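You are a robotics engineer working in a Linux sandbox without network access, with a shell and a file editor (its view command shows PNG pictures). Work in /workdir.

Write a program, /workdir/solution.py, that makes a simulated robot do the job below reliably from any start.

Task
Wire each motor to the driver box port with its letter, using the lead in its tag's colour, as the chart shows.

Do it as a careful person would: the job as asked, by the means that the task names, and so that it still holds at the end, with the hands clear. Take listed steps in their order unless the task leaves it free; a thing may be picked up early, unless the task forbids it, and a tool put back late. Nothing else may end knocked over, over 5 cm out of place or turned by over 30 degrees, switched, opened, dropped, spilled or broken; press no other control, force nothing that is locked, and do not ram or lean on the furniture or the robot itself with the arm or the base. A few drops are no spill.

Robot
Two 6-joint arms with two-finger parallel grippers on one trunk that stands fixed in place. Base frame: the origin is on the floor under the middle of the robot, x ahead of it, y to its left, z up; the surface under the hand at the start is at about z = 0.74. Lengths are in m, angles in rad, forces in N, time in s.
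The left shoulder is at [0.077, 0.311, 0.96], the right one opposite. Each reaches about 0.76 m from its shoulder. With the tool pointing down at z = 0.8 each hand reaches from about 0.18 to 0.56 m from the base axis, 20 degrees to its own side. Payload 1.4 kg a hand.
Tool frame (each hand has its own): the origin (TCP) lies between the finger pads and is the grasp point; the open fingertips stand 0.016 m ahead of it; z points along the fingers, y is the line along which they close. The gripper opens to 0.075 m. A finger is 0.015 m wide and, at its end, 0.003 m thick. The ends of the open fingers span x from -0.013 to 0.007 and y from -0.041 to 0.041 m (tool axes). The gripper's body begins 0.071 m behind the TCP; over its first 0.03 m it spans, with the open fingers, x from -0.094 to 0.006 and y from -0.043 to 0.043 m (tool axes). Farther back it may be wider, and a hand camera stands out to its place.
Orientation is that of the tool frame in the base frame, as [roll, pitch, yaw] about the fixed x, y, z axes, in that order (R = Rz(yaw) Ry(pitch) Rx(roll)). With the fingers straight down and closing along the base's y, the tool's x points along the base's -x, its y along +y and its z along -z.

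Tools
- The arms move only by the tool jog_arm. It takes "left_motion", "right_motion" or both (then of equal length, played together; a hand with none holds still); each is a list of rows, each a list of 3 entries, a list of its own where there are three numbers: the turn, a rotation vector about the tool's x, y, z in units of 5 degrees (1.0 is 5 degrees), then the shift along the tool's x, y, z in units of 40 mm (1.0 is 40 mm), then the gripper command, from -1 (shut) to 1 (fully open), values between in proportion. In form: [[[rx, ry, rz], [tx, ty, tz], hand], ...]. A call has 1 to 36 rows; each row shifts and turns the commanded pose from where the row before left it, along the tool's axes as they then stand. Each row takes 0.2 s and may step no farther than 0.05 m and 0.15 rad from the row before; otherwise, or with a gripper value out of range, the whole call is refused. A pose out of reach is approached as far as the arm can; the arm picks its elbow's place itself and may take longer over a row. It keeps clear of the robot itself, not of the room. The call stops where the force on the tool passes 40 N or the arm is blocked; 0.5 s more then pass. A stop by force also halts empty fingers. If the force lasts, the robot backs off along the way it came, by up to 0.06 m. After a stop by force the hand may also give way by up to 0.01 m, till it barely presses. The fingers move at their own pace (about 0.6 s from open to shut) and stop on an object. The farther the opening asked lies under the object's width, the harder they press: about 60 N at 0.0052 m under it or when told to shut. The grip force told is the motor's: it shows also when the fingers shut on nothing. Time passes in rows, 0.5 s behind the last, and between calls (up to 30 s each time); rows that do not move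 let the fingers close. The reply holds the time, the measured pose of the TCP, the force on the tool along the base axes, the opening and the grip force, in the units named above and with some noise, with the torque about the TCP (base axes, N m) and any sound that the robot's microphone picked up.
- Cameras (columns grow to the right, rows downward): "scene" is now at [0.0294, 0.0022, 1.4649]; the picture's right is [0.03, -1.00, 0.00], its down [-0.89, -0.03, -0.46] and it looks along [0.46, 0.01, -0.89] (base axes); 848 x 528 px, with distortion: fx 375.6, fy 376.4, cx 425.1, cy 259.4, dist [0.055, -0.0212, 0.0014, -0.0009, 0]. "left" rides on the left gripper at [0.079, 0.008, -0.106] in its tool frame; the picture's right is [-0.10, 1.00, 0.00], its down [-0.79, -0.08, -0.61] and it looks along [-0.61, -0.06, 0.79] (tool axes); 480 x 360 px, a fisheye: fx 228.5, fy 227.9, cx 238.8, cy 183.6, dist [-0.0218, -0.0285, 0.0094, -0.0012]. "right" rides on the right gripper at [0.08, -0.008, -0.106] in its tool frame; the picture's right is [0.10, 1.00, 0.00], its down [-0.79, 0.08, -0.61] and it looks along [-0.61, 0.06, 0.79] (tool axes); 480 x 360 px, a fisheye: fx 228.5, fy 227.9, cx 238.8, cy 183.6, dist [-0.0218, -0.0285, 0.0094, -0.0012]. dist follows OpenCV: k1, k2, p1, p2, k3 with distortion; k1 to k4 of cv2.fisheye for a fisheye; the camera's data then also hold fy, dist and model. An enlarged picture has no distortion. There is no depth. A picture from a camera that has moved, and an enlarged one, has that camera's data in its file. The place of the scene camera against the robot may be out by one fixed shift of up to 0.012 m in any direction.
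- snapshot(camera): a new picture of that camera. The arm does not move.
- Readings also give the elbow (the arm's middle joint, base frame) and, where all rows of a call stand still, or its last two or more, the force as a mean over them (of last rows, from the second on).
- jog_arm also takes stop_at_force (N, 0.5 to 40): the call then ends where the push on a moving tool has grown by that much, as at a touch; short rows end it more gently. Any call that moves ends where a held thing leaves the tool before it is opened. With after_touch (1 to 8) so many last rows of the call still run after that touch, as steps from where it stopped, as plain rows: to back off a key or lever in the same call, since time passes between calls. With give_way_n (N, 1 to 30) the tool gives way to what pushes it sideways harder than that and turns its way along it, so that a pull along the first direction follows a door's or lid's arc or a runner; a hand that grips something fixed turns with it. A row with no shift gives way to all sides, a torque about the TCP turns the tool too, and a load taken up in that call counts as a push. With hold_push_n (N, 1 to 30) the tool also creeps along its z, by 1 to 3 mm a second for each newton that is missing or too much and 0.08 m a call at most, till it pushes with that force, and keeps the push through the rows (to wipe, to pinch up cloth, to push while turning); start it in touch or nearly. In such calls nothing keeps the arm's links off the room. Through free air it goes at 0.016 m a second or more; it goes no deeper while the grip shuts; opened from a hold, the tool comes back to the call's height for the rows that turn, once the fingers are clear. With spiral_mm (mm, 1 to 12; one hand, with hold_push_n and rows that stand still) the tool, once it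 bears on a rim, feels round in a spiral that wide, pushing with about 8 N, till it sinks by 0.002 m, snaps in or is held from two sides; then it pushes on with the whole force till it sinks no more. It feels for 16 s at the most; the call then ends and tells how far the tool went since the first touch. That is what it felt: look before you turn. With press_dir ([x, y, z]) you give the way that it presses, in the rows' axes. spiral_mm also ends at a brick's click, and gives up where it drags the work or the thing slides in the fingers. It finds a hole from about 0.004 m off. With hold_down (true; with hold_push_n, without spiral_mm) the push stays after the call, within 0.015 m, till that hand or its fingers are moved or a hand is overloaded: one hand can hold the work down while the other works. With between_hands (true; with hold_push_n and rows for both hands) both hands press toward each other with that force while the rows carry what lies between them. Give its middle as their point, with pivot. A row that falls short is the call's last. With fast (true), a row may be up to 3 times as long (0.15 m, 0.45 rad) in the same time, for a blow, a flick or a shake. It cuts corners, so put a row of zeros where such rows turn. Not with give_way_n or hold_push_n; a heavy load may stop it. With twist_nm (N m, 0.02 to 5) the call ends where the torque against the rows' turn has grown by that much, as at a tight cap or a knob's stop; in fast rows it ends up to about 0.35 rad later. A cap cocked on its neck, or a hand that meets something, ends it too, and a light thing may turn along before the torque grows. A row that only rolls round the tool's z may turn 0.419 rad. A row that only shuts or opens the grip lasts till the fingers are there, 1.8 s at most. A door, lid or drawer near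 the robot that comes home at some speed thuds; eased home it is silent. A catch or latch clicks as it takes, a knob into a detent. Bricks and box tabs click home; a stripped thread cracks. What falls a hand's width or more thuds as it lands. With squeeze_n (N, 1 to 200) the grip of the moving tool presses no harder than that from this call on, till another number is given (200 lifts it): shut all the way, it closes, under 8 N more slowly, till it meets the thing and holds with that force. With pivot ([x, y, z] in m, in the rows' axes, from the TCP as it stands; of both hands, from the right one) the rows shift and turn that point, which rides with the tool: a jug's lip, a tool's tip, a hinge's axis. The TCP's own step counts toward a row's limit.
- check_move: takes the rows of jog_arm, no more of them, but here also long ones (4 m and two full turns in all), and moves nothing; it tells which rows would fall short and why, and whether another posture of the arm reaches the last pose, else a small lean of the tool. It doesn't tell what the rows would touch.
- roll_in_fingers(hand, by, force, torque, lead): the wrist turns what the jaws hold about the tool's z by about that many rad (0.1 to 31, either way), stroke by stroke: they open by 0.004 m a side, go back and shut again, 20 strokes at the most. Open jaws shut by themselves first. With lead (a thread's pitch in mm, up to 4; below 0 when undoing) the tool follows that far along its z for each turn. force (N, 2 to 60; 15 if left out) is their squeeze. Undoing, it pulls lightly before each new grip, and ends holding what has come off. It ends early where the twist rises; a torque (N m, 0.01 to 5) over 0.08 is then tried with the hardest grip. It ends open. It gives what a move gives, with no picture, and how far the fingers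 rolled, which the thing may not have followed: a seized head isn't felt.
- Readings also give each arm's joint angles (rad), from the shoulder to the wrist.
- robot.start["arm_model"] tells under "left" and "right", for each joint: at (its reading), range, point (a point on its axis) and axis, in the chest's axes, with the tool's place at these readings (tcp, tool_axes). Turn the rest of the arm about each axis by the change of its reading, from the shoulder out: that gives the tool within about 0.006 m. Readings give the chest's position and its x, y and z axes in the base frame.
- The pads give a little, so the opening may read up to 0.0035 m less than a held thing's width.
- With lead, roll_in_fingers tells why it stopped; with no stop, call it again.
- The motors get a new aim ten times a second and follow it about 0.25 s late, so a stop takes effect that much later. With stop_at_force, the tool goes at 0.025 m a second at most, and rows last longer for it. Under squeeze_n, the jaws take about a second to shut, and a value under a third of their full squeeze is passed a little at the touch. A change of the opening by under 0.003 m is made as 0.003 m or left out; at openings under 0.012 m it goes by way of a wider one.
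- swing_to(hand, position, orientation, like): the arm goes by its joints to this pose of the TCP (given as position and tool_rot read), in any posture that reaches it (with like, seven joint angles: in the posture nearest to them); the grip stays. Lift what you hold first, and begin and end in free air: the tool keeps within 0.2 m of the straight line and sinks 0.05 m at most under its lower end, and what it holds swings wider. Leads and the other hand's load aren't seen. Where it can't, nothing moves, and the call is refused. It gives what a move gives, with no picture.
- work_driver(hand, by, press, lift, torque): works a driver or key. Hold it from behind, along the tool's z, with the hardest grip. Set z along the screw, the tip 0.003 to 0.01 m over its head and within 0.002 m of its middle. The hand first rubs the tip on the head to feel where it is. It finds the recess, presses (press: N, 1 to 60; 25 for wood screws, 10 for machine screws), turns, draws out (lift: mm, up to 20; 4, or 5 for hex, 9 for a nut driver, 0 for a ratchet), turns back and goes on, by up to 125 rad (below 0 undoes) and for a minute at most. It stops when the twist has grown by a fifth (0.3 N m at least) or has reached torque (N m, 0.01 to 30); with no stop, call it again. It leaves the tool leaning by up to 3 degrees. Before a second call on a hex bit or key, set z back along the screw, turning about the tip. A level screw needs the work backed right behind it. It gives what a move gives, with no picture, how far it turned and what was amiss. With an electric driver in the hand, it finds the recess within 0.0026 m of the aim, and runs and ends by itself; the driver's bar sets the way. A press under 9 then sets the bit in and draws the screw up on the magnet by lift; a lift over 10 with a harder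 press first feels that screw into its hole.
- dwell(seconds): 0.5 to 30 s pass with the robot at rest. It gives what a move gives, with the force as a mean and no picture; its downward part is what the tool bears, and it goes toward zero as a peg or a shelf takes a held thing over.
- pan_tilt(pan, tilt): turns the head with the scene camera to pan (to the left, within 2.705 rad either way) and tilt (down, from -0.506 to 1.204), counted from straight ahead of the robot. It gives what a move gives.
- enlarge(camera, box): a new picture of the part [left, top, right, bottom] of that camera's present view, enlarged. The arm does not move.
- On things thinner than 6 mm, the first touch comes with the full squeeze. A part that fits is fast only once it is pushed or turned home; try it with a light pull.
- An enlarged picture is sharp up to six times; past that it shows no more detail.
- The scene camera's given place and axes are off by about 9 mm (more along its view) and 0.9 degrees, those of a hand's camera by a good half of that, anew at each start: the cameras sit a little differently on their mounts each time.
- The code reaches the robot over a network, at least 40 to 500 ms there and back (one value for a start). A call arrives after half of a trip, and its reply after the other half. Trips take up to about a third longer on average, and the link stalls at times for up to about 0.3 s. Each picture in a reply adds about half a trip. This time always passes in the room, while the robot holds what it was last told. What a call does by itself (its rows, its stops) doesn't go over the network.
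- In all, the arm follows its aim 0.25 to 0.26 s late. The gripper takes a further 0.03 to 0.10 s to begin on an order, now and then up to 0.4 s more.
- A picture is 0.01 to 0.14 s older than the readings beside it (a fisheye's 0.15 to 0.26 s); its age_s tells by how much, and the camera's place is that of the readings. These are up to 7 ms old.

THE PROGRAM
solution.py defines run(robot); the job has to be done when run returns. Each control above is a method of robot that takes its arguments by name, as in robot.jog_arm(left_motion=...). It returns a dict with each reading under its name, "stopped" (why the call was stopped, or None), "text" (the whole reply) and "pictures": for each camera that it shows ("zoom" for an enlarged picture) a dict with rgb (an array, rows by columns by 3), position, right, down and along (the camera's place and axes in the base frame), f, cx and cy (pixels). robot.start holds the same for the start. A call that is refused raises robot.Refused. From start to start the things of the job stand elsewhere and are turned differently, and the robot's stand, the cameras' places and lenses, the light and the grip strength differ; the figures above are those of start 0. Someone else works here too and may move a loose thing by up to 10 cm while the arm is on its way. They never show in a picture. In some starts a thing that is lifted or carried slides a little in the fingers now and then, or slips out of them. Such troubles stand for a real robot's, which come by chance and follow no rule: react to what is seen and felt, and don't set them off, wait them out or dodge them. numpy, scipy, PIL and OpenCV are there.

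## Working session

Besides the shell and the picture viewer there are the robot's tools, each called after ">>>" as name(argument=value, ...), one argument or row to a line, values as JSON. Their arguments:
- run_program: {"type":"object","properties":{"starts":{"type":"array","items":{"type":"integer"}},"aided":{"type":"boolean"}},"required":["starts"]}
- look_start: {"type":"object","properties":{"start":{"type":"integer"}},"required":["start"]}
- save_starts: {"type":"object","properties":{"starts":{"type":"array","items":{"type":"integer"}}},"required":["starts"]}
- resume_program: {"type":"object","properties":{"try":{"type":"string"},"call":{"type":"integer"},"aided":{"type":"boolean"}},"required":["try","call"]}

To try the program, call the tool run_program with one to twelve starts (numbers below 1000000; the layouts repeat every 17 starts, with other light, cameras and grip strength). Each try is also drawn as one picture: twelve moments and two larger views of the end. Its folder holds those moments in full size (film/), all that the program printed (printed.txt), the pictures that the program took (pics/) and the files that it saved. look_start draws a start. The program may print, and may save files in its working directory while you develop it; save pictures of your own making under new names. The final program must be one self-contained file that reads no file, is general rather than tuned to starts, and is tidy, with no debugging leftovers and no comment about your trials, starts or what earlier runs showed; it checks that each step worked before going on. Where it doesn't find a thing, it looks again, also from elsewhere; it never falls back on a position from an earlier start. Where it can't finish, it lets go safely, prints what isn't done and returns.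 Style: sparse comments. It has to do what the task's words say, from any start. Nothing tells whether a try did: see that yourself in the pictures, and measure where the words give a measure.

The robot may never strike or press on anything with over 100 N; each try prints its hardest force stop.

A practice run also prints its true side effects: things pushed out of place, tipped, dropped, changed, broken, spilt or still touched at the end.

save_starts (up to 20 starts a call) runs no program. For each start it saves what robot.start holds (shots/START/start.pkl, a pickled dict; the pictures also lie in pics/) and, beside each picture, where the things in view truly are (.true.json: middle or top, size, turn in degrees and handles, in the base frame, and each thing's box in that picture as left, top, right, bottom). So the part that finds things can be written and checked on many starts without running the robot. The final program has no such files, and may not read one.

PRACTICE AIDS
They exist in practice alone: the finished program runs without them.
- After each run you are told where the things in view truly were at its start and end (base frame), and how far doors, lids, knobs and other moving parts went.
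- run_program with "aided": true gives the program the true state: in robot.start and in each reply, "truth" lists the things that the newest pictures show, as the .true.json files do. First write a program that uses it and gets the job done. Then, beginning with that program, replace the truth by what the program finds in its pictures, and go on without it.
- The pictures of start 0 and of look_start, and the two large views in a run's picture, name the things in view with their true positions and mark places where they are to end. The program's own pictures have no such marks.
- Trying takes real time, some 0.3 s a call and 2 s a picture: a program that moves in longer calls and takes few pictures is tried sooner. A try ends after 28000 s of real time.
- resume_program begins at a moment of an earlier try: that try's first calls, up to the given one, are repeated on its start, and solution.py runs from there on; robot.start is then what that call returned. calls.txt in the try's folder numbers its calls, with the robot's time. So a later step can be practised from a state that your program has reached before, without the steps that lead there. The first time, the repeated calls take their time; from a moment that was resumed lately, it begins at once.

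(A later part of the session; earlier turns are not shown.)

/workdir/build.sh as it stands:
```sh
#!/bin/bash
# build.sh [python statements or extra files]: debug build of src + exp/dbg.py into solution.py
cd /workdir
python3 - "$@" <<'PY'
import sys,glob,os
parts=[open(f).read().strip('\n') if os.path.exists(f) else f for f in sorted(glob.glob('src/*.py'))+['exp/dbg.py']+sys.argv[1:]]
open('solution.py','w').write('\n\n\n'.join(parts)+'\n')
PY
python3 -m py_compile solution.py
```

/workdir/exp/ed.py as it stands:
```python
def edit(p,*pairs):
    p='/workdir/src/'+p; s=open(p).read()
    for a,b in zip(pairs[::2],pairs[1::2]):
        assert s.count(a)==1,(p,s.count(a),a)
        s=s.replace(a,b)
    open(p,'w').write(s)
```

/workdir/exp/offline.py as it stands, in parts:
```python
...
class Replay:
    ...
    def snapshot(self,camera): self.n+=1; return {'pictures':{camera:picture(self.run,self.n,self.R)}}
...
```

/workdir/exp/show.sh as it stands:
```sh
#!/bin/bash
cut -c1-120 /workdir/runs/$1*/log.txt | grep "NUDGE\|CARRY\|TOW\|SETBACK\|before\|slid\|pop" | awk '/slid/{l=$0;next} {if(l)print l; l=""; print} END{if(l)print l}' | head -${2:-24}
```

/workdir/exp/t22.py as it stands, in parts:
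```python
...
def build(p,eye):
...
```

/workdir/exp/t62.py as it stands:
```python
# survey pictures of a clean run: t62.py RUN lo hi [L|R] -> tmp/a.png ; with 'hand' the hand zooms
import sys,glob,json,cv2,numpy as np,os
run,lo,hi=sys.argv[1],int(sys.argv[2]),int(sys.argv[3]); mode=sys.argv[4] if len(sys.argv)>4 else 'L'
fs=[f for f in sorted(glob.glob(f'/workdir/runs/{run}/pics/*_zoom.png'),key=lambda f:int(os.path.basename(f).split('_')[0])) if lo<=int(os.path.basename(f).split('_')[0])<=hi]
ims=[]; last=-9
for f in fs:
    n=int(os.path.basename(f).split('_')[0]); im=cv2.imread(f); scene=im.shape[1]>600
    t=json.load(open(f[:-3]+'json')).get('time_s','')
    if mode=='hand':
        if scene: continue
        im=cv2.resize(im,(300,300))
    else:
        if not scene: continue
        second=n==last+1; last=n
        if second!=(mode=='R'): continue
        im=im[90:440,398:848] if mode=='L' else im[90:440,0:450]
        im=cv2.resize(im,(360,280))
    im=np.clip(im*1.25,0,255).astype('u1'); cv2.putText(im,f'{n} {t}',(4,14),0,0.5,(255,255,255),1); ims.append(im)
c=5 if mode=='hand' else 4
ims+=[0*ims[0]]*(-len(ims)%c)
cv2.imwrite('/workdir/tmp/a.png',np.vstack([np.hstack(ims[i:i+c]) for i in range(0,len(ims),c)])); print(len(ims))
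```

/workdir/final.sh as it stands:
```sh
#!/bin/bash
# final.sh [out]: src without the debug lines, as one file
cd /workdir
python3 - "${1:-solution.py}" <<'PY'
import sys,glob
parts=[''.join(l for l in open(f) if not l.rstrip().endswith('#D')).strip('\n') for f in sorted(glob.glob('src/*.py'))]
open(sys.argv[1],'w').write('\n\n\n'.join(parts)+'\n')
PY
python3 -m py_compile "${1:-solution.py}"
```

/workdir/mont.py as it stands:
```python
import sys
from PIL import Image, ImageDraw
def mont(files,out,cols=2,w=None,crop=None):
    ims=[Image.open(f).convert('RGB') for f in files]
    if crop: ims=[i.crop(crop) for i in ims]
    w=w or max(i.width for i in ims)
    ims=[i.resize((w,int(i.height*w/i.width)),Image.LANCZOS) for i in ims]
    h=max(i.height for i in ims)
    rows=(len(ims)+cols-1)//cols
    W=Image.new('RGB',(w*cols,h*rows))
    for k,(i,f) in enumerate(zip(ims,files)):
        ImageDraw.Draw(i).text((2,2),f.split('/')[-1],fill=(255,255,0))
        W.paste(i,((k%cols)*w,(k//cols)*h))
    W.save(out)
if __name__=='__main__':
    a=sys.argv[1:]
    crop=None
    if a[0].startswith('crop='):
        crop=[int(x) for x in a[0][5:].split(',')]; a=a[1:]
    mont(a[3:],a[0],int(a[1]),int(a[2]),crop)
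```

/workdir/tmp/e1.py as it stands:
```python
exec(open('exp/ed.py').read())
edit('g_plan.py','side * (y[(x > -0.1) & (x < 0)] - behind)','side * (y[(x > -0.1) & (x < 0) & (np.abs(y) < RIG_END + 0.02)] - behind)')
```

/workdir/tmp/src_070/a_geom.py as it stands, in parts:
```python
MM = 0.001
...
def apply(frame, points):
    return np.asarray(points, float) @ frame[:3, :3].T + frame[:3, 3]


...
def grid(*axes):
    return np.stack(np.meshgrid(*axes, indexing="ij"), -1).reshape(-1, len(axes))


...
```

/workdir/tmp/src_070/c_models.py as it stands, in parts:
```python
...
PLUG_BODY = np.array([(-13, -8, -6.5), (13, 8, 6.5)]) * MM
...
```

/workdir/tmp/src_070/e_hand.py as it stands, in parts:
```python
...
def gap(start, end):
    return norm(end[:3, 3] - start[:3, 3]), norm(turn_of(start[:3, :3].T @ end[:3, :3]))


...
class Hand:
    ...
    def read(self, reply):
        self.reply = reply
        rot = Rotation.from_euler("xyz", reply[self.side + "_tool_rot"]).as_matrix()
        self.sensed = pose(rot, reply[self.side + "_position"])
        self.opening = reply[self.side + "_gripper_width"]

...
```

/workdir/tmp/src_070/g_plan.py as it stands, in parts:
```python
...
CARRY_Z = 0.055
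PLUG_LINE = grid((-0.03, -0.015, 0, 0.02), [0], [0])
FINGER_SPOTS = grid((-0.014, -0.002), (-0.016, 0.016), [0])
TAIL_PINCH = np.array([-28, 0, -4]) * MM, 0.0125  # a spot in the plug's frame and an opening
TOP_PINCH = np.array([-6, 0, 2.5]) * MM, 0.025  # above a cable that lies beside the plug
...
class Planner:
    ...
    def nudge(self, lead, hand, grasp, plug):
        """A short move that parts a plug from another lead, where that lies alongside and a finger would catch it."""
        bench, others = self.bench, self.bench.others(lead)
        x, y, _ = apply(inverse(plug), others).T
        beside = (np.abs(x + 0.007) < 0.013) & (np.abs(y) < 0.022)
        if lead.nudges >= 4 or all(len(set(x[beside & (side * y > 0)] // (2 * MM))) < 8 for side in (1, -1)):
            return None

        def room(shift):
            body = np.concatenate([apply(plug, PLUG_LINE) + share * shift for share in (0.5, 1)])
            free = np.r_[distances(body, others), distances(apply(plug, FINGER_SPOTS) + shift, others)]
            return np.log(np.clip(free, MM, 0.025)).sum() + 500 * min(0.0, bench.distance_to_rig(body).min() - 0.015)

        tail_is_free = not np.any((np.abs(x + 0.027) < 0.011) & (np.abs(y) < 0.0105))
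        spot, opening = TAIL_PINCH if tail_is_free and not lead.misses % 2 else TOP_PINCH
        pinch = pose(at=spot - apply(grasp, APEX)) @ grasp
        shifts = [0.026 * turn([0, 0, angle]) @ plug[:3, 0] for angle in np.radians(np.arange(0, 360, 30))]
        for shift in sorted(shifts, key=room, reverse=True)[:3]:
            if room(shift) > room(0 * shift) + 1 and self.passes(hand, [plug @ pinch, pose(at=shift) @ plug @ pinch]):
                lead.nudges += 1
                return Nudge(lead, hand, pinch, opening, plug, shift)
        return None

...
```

>>> resume_program(
  try="070_start1344",
  call=44,
  aided=true,
)

```text
start 1344: the program ran to its end; ended at 60 s after 3 calls; force stops 1, the hardest at 40 N; side effects: none; picture: runs/071_start1344/film.png
truly, at the start (base frame, m): red lead middle [0.463, -0.404, 0.743]; red plug middle [0.54, -0.335, 0.746], turned -65.0 degrees; red plug middle [0.565, -0.389, 0.746], turned -65.0 degrees; yellow lead middle [0.264, 0.36, 0.742]; yellow plug middle [0.356, 0.408, 0.746], turned -79.0 degrees; yellow plug middle [0.367, 0.349, 0.746], turned -79.0 degrees; green lead middle [0.306, -0.51, 0.743]; green plug middle [0.409, -0.5, 0.746], turned -68.0 degrees; green plug middle [0.386, -0.444, 0.747], turned -68.0 degrees; blue lead middle [0.46, 0.27, 0.743]; blue plug middle [0.564, 0.264, 0.746], turned -76.0 degrees; blue plug middle [0.55, 0.322, 0.746], turned -76.0 degrees
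truly, at the end (base frame, m): red lead middle [0.333, -0.129, 0.743]; red plug middle [0.387, 0.013, 0.746], turned -39.0 degrees; red plug middle [0.413, -0.26, 0.746], turned -138.0 degrees; yellow lead middle [0.264, 0.36, 0.742]; yellow plug middle [0.356, 0.408, 0.746], turned -79.0 degrees; yellow plug middle [0.367, 0.349, 0.746], turned -79.0 degrees; green lead middle [0.295, -0.534, 0.743]; blue lead middle [0.46, 0.27, 0.743]; blue plug middle [0.564, 0.264, 0.746], turned -76.0 degrees; blue plug middle [0.55, 0.322, 0.746], turned -76.0 degrees; wiring chart middle [0.75, -0.136, 0.873], turned -102.0 degrees
stopped in row 1 (right hand): the force on the tool passed its limit at 40 N (the readings are from after the stop); the commanded pose is now the measured one
time_s: 59.3
left_position: [0.2132, 0.5442, 0.998]
left_tool_rot: [3.112, 0.267, 3.142]
left_contact_force: [0.5, 0.6, -0.1]
left_mean force: [-0.56, -1.65, -0.95]
left_ft_torque: [0.01, 0.02, -0.02]
left_gripper_width: 0.0749
left_grip_force: 0.1
left_joint angles: [-1.005, -0.003, 0.0, 1.74, 1.234, 1.361, -0.984]
left_elbow: [0.0699, 0.3161, 1.224]
right_position: [0.3738, 0.0167, 0.7689]
right_tool_rot: [3.069, 0.774, -2.419]
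right_contact_force: [-0.3, 1.0, 0.0]
right_mean force: [-3.09, -3.28, 6.93]
right_ft_torque: [0.0, 0.02, 0.01]
right_gripper_width: 0.0277
right_grip_force: 0.1
right_joint angles: [0.771, 0.59, 0.0, 2.194, -0.419, 1.534, 0.037]
right_elbow: [0.179, -0.184, 1.1791]
right joints allow a turn about the tool's z of: [2.094, -2.094]
chest position: [-0.0, 0.0001, 0.9599]
chest axes: [[1.0, 0.0, 0.0], [0.0, 1.0, 0.0], [0.0, 0.0, 1.0]]
head pan, tilt: [0.002, 1.03]
stops so far: 1, the hardest at 40 N
stopped in row 1 (right hand): the force on the tool passed its limit at 40 N (the readings are from after the stop); the commanded pose is now the measured one
```

```bash
cd /workdir && cp tmp/final_070.py solution.py; ls runs/071*/pics; python3 mont.py tmp/a.png 3 600 runs/071*/pics/00[1-9]*.png
```

```text
055_scene.json
055_scene.png
056_right.json
056_right.png
057_left.json
057_left.pngTraceback (most recent call last):
  File "/workdir/mont.py", line 20, in <module>
    mont(a[3:],a[0],int(a[1]),int(a[2]),crop)
    ~~~~^^^^^^^^^^^^^^^^^^^^^^^^^^^^^^^^^^^^^
  File "/workdir/mont.py", line 4, in mont
    ims=[Image.open(f).convert('RGB') for f in files]
         ~~~~~~~~~~^^^
    fp = builtins.open(filename, "rb")
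FileNotFoundError: [Errno 2] No such file or directory: 'runs/071*/pics/00[1-9]*.png'
```

View /workdir/tmp/a.png

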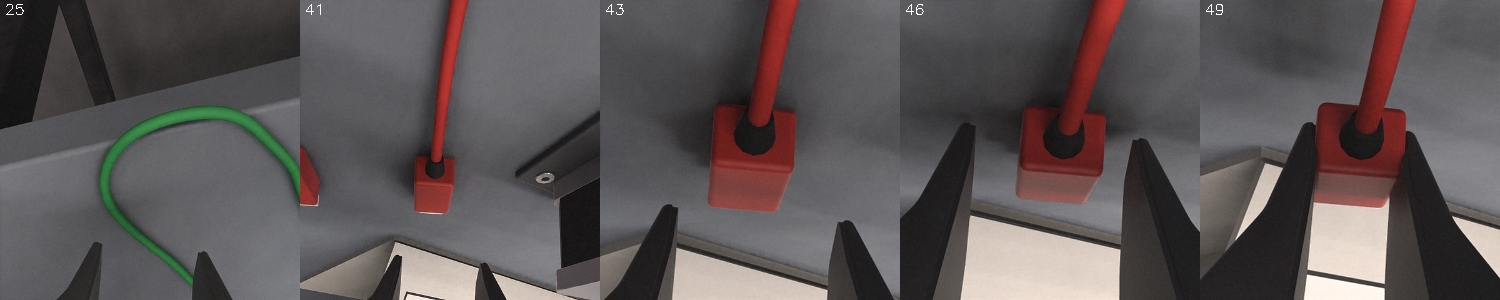

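```bash
cd /workdir && python3 mont.py tmp/a.png 2 700 runs/071*/pics/055_scene.png runs/071*/pics/056_right.png; python3 exp/t62.py 070_start1348 20 140 hand >/dev/null; cp tmp/a.png tmp/b.png; python3 mont.py tmp/a.png 2 700 runs/071*/pics/055_scene.png runs/071*/pics/056_right.png
```

```text
(no output)
```

View /workdir/tmp/a.png

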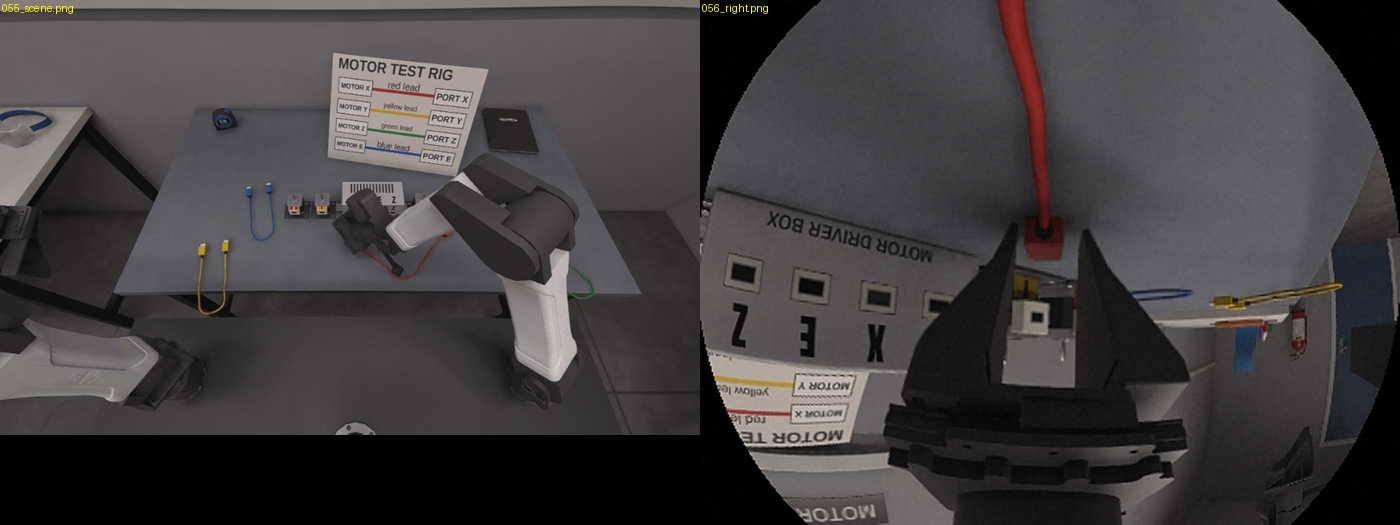

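View /workdir/tmp/b.png

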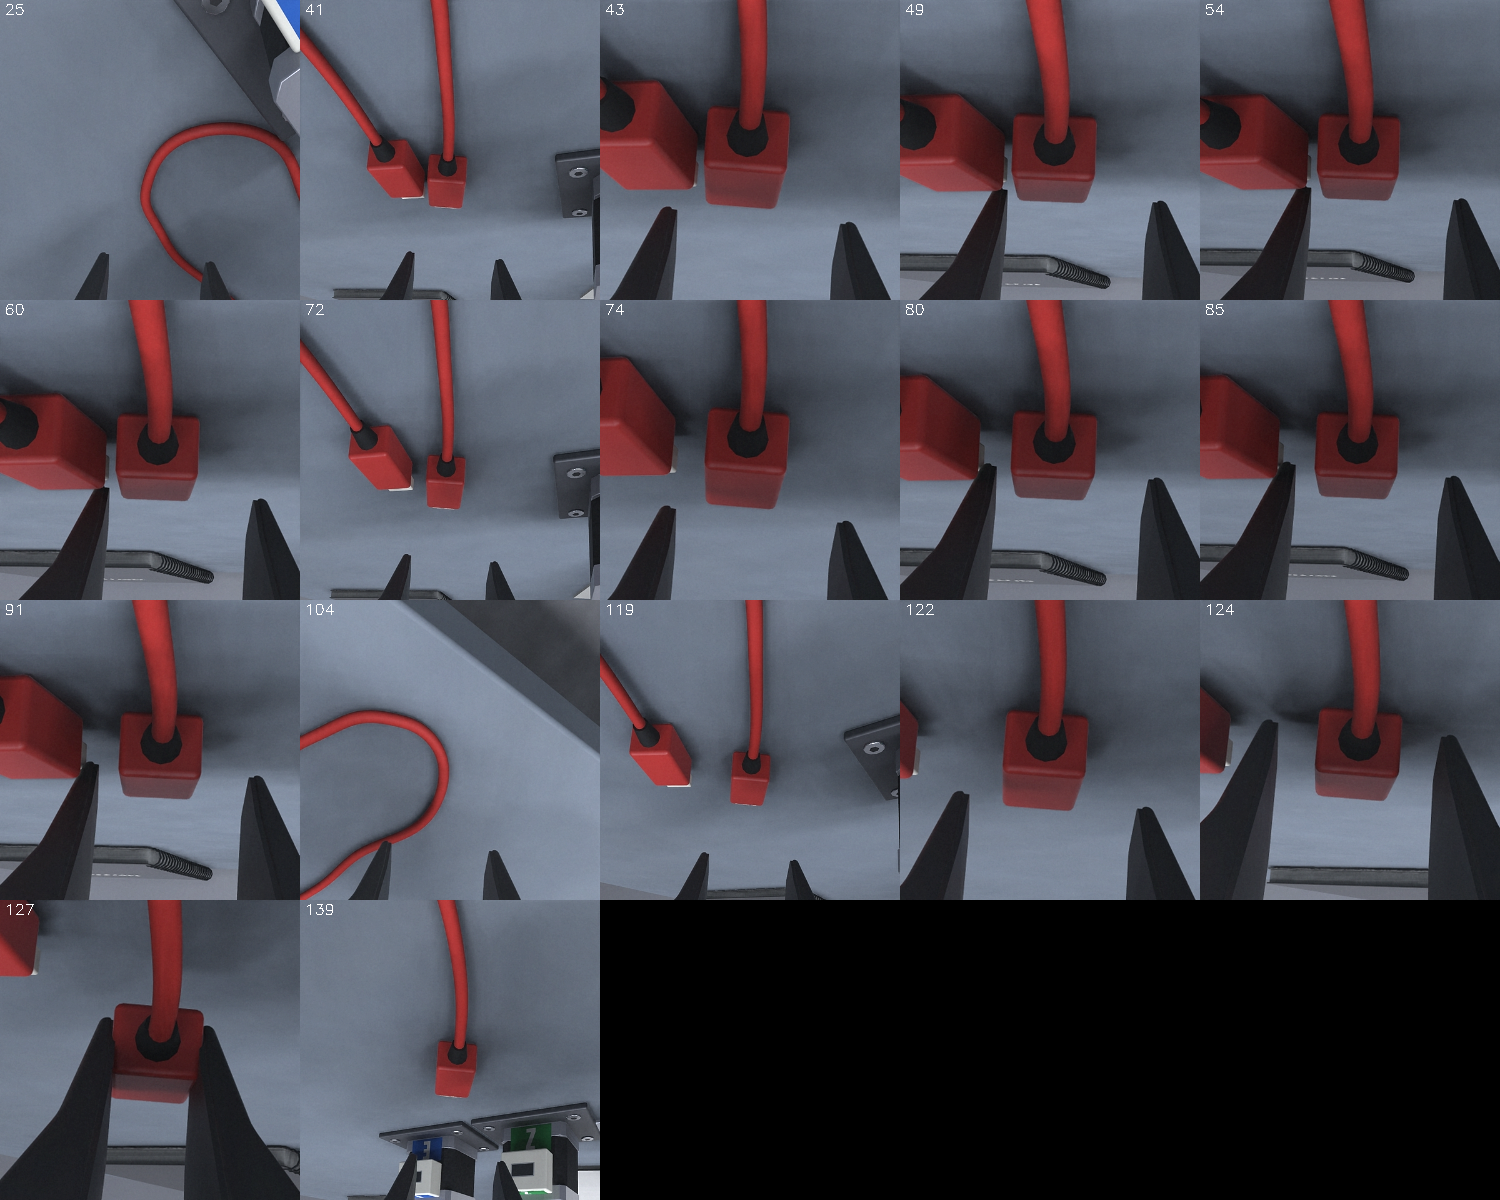

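```bash
cd /workdir && python3 - <<'E'
exec(open('exp/ed.py').read())
edit('g_plan.py',
'''PLUG_LINE = grid((-0.03, -0.015, 0, 0.02), [0], [0])
''','''PLUG_LINE = grid((-0.03, -0.015, 0, 0.02), [0], [0])
PLUG_FLANKS = grid(np.arange(*PLUG_BODY[:, 0], MM), PLUG_BODY[:, 1], [0])
''',
'''        """A short move that parts a plug from another lead, where that lies alongside and a finger would catch it."""
        bench, others = self.bench, self.bench.others(lead)
''','''        """A short move that parts a plug from a cable or plug alongside, which a finger would otherwise catch."""
        mates = [apply(mate, PLUG_FLANKS) for mate in lead.plugs if gap(mate, plug)[0] > 0.01]
        bench, others = self.bench, np.concatenate([self.bench.others(lead)] + mates)
''')
E
./build.sh "LIMIT=260"; sed -n 26,34p runs/070_start1348/calls.txt | tr '\n' ';'; grep -n "LIMIT" exp/dbg.py | head -3
```

```text
26 36.1 s jog_arm;27 37.3 s jog_arm;28 38.7 s jog_arm;29 41.1 s jog_arm;30 41.2 s enlarge;31 41.3 s enlarge;32 43.6 s check_move;33 46.6 s jog_arm;34 46.6 s enlarge;4:REC=None; FILM=False; STRICT=False; LIMIT=0
```

>>> resume_program(
  try="070_start1348",
  call=29,
  aided=true,
)

```text
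start 1348: the program crashed; ended at 41 s after 0 calls; force stops 0; side effects: none; picture: runs/072_start1348/film.png
truly, at the start (base frame, m): red lead middle [0.615, -0.292, 0.743]; red plug middle [0.705, -0.337, 0.746], turned -104.0 degrees; yellow lead middle [0.446, 0.443, 0.743]; yellow plug middle [0.537, 0.492, 0.746], turned -79.0 degrees; yellow plug middle [0.549, 0.433, 0.746], turned -79.0 degrees; green lead middle [0.342, -0.455, 0.743]; green plug middle [0.443, -0.43, 0.746], turned -59.0 degrees; green plug middle [0.412, -0.379, 0.746], turned -59.0 degrees; blue lead middle [0.61, 0.38, 0.743]; blue plug middle [0.681, 0.306, 0.746], turned -121.0 degrees; blue plug middle [0.712, 0.358, 0.746], turned -121.0 degrees
truly, at the end (base frame, m): red lead middle [0.408, -0.295, 0.743]; red plug middle [0.512, -0.303, 0.746], turned -112.0 degrees; red plug middle [0.498, -0.32, 0.746], turned -97.0 degrees; yellow lead middle [0.446, 0.443, 0.743]; yellow plug middle [0.537, 0.492, 0.746], turned -79.0 degrees; yellow plug middle [0.549, 0.433, 0.746], turned -79.0 degrees; green lead middle [0.342, -0.455, 0.743]; green plug middle [0.443, -0.43, 0.746], turned -59.0 degrees; green plug middle [0.412, -0.379, 0.746], turned -59.0 degrees; blue lead middle [0.61, 0.38, 0.743]; blue plug middle [0.681, 0.306, 0.746], turned -121.0 degrees; blue plug middle [0.712, 0.358, 0.746], turned -121.0 degrees
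Traceback (most recent call last):
  File "solution.py", line 1897, in run
    job = Job(robot)
  File "solution.py", line 1595, in __init__
    self.hands = [Hand(robot, side) for side in ("left", "right")]
                  ~~~~^^^^^^^^^^^^^
  File "solution.py", line 826, in __init__
    self.camera = inverse(self.sensed) @ camera_pose(robot.start["pictures"][side])
                                                     ~~~~~~~~~~~~~~~~~~~~~~~^^^^^^
KeyError: 'left'
```

```bash
cd /workdir && exp/show.sh 072
```

```text
(no output)
```

```bash
cd /workdir && cat > exp/fresh.py <<'E'
# resume a clean run with a fresh Job: ./build.sh exp/fresh.py LIMIT=...
_run=run
def run(robot):
    robot.start["pictures"]={c:robot.snapshot(camera=c)["pictures"][c] for c in ("left","right","scene")}
    _run(robot)
E
./build.sh exp/fresh.py "LIMIT=200"
```

```text
(no output)
```

>>> resume_program(
  try="070_start1348",
  call=29,
  aided=true,
)

```text
start 1348: the program ran to its end; ended at 232 s after 162 calls; force stops 0; side effects: none; picture: runs/073_start1348/film.png
truly, at the start (base frame, m): red lead middle [0.615, -0.292, 0.743]; red plug middle [0.705, -0.337, 0.746], turned -104.0 degrees; yellow lead middle [0.446, 0.443, 0.743]; yellow plug middle [0.537, 0.492, 0.746], turned -79.0 degrees; yellow plug middle [0.549, 0.433, 0.746], turned -79.0 degrees; green lead middle [0.342, -0.455, 0.743]; green plug middle [0.443, -0.43, 0.746], turned -59.0 degrees; green plug middle [0.412, -0.379, 0.746], turned -59.0 degrees; blue lead middle [0.61, 0.38, 0.743]; blue plug middle [0.681, 0.306, 0.746], turned -121.0 degrees; blue plug middle [0.712, 0.358, 0.746], turned -121.0 degrees
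truly, at the end (base frame, m): red lead middle [0.393, 0.023, 0.751]; red plug middle [0.472, 0.094, 0.746], turned -75.0 degrees; red plug middle [0.497, 0.019, 0.776], turned -90.0 degrees; yellow lead middle [0.373, 0.531, 0.743]; yellow plug middle [0.486, 0.507, 0.746], turned -115.0 degrees; yellow plug middle [0.414, 0.435, 0.746], turned -135.0 degrees; green lead middle [0.342, -0.455, 0.743]; green plug middle [0.443, -0.43, 0.746], turned -59.0 degrees; green plug middle [0.412, -0.379, 0.746], turned -59.0 degrees; blue lead middle [0.388, -0.033, 0.752]; blue plug middle [0.474, -0.059, 0.746], turned -83.0 degrees; blue plug middle [0.497, -0.019, 0.776], turned -90.0 degrees
Not done: motor X is not wired to port X with the red lead.
Not done: motor Y is not wired to port Y with the yellow lead.
Not done: motor Z is not wired to port Z with the green lead.
Not done: motor E is not wired to port E with the blue lead.
```

```bash
cd /workdir && exp/show.sh 073
```

```text
[16 56s] NUDGE red right 0.0125 [   2.4 -303.5    6.5] [  0.    0.  -23.1] [10. 24.  0.]
[29 71s]  before TRUE [ 498. -320.  746.] -97.0 90 0.0027 [ 0.2 -0.1  0.3]
[32 74s]  slid TRUE [ 522. -283.  747.] -112.0 89
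[38 80s] CARRY red right None [  12.4 -284.1    6.5] [  0.    0.  -18.9] [  12.4 -284.1   55. ] [  0.    0.  -18.9] [  -
[56 103s] CARRY red right 0.019 [ -70.5 -141.8    6.5] [  0.   0. -33.] [ -70.5 -141.8   55. ] [  0.   0. -33.] [-80.  -
[91 140s] TOW yellow left [-113.8  405.8   16. ] [180.   15.  156.9] [-106.8  436.8   59.7] [-170.1    4.5  147.9] [-108
[104 164s] CARRY blue left None [170.8 306.6   6.5] [  0.    0.  -30.3] [170.8 306.6  55. ] [  0.    0.  -30.3] [ 99.8 3
[122 188s] CARRY blue left -0.019 [-42.5 187.9   6.5] [ 0.   0.  38.3] [-42.5 187.9  55. ] [ 0.   0.  38.3] [-80.   1.  
```

```bash
cd /workdir; grep -n "#D" src/f_bench.py | cut -c1-220; grep -h "home\|seated" runs/069_start1243/log.txt | tail -8 | cut -c1-150
```

```text
52:        note('rig', show(fit.frame), '%.2f %d' % (fit.share, fit.support), ports, motors, colours)  #D
119:        if 0.2 < share < 0.9: note('seated?', colour, share)  #D
130:        note('short', lead.colour, y, show(plug), fit.share)  #D
141:                note('plug', lead.colour, show(inverse(self.rig) @ fit.frame), '%.2f %.2f' % (fit.share, fit.agreement))  #D
```

```bash
cd /workdir && grep -h "short" runs/069_start1243/log.txt | tail -8 | cut -c1-150; cat > exp/t77.py <<'E'
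import glob,re,numpy as np
allv=[]
for d in sorted(glob.glob('/workdir/runs/069_*')+glob.glob('/workdir/runs/063_*')):
    L=[l for l in open(d+'/log.txt') if ' short ' in l][-8:]
    v=np.array([[float(x) for x in re.findall(r'-?\d+\.?\d*(?:e-?\d+)?',l.split('short')[1])][1:7] for l in L])
    allv.append(v); print(d[-9:],np.round(v[:,5],1),np.round(v[:,0].min(),1))
E
python3 exp/t77.py
```

```text
[401 452s] short red 0.22 [ 0.   0.7 -0. ] [ 1.3 -0.4  2.3] 0.6865671641791045
[401 452s] short red 0.019 [-0.6  0.3 -0. ] [-0.5 -0.5 -2.5] 0.8857142857142857
[401 452s] short yellow 0.14200000000000002 [-0.1  0.5 -0. ] [ 2.6 -0.6  1.7] 0.9038461538461539
[401 452s] short yellow 0.057 [-0.2  0.  -0. ] [-0.5  0.3  0.2] 0.8761904761904762
[401 452s] short green -0.14200000000000002 [-0.1 -0.  -0. ] [ 0.2  0.2 -2. ] 0.8557692307692307
[401 452s] short green -0.057 [-0.2 -0.5 -0. ] [-1.8  0.5 -1.2] 0.8761904761904762
[401 452s] short blue -0.22 [-0.4  0.3 -0. ] [ 0.8 -0.4 -1.9] 0.8476190476190476
[401 452s] short blue -0.019 [-0.1 -0.3 -0.1] [-1.6  1.1 -1.3] 0.8571428571428571
start1026 [ 0.8  0.1  0.2  1.4 -1.4 -0.9 -1.   0.2] -0.2
start1043 [-1.1 -0.6 -0.1  1.4 -1.4 -0.8 -1.2  0.2] -0.2
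start1060 [ 0.1 -0.4  0.3  1.2 -1.2 -1.2 -1.2  0.6] -0.2
start1145 [ 0.3 -0.6  0.9  1.  -0.9 -1.1 -1.1 -0.4] -0.2
start1162 [ 0.3 -1.1  2.5  0.8 -2.4 -0.8 -1.3  0.8] -0.1
start1179 [ 0.2 -0.8  0.9  0.8 -1.7 -0.8 -1.6 -0.2] -0.2
start1183 [ 2.2 -1.8  0.6 -0.9 -0.9 -0.6 -1.  -1.4] -0.7
start1196 [ 0.3  0.1  0.5  1.2 -1.3 -0.8 -0.8 -0.1] -0.1
start1200 [ 2.6 -1.9  0.5 -0.7 -0.7 -1.4 -1.5 -1.9] -1.5
start1213 [ 0.3 -0.6  0.2  1.2 -1.1 -0.7 -1.   0.4] -0.1
start1217 [ 2.7 -2.1  0.6 -0.6 -1.3 -1.8 -0.9 -1.3] -0.4
start1234 [ 3.1 -1.7  0.6 -0.3 -0.5 -1.8 -1.5 -1.3] -1.5
start1243 [ 2.3 -2.5  1.7  0.2 -2.  -1.2 -1.9 -1.3] -0.6
start1247 [ 0.9  0.1  0.6  1.1 -1.2 -1.1 -1.3  0.2] 0.1
start1251 [ 2.4 -2.   0.7 -0.2 -0.8 -1.3 -1.  -1.3] -0.3
start1256 [-0.3  0.   0.3  1.  -1.3 -0.7 -1.4  0.3] -0.0
start1257 [ 2.1 -0.8  1.6 -0.2 -1.1 -1.2 -1.2 -0.6] -0.3
start1264 [ 0.2 -1.  -0.3  1.2 -1.2 -0.9 -1.   0.5] -0.2
start1268 [ 3.4 -1.7  0.7 -0.7 -0.5 -0.3 -1.3 -1.4] -0.3
start1281 [ 1.6 -0.4  1.   1.1 -1.9 -1.2 -1.   0.3] 0.1
start1285 [ 3.4 -1.7  0.7 -0.7 -0.3 -1.2 -0.7 -1.2] -0.3
start1298 [ 0.7 -0.5  0.4  1.3 -1.4 -0.9 -0.9  0.1] -0.1
start1315 [ 0.3 -0.   0.4  1.2 -1.4 -0.9 -1.1 -0. ] -0.2
start1332 [ 0.7 -0.2 -0.1  1.4 -1.4 -1.  -0.7  0.4] -0.2
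```

```bash
cd /workdir && ./final.sh && grep -n "note(\|#D\|REC\|LIMIT\|STRICT\|checkpoint\|truth\| open(" solution.py; awk 'length>120{print FNR": "length}' solution.py; cp solution.py tmp/final_074.py; rm -rf tmp/src_074; cp -r src tmp/src_074; diff tmp/final_070.py solution.py; ls runs | grep "start13[5-9][0-9]$" | tr '\n' ' '
```

```text
1135a1136
> PLUG_FLANKS = grid(np.arange(*PLUG_BODY[:, 0], MM), PLUG_BODY[:, 1], [0])
1465,1466c1466,1468
<         """A short move that parts a plug from another lead, where that lies alongside and a finger would catch it."""
<         bench, others = self.bench, self.bench.others(lead)
---
>         """A short move that parts a plug from a cable or plug alongside, which a finger would otherwise catch."""
>         mates = [apply(mate, PLUG_FLANKS) for mate in lead.plugs if gap(mate, plug)[0] > 0.01]
>         bench, others = self.bench, np.concatenate([self.bench.others(lead)] + mates)
070_start1350 070_start1351 070_start1352 070_start1353 070_start1354 
```

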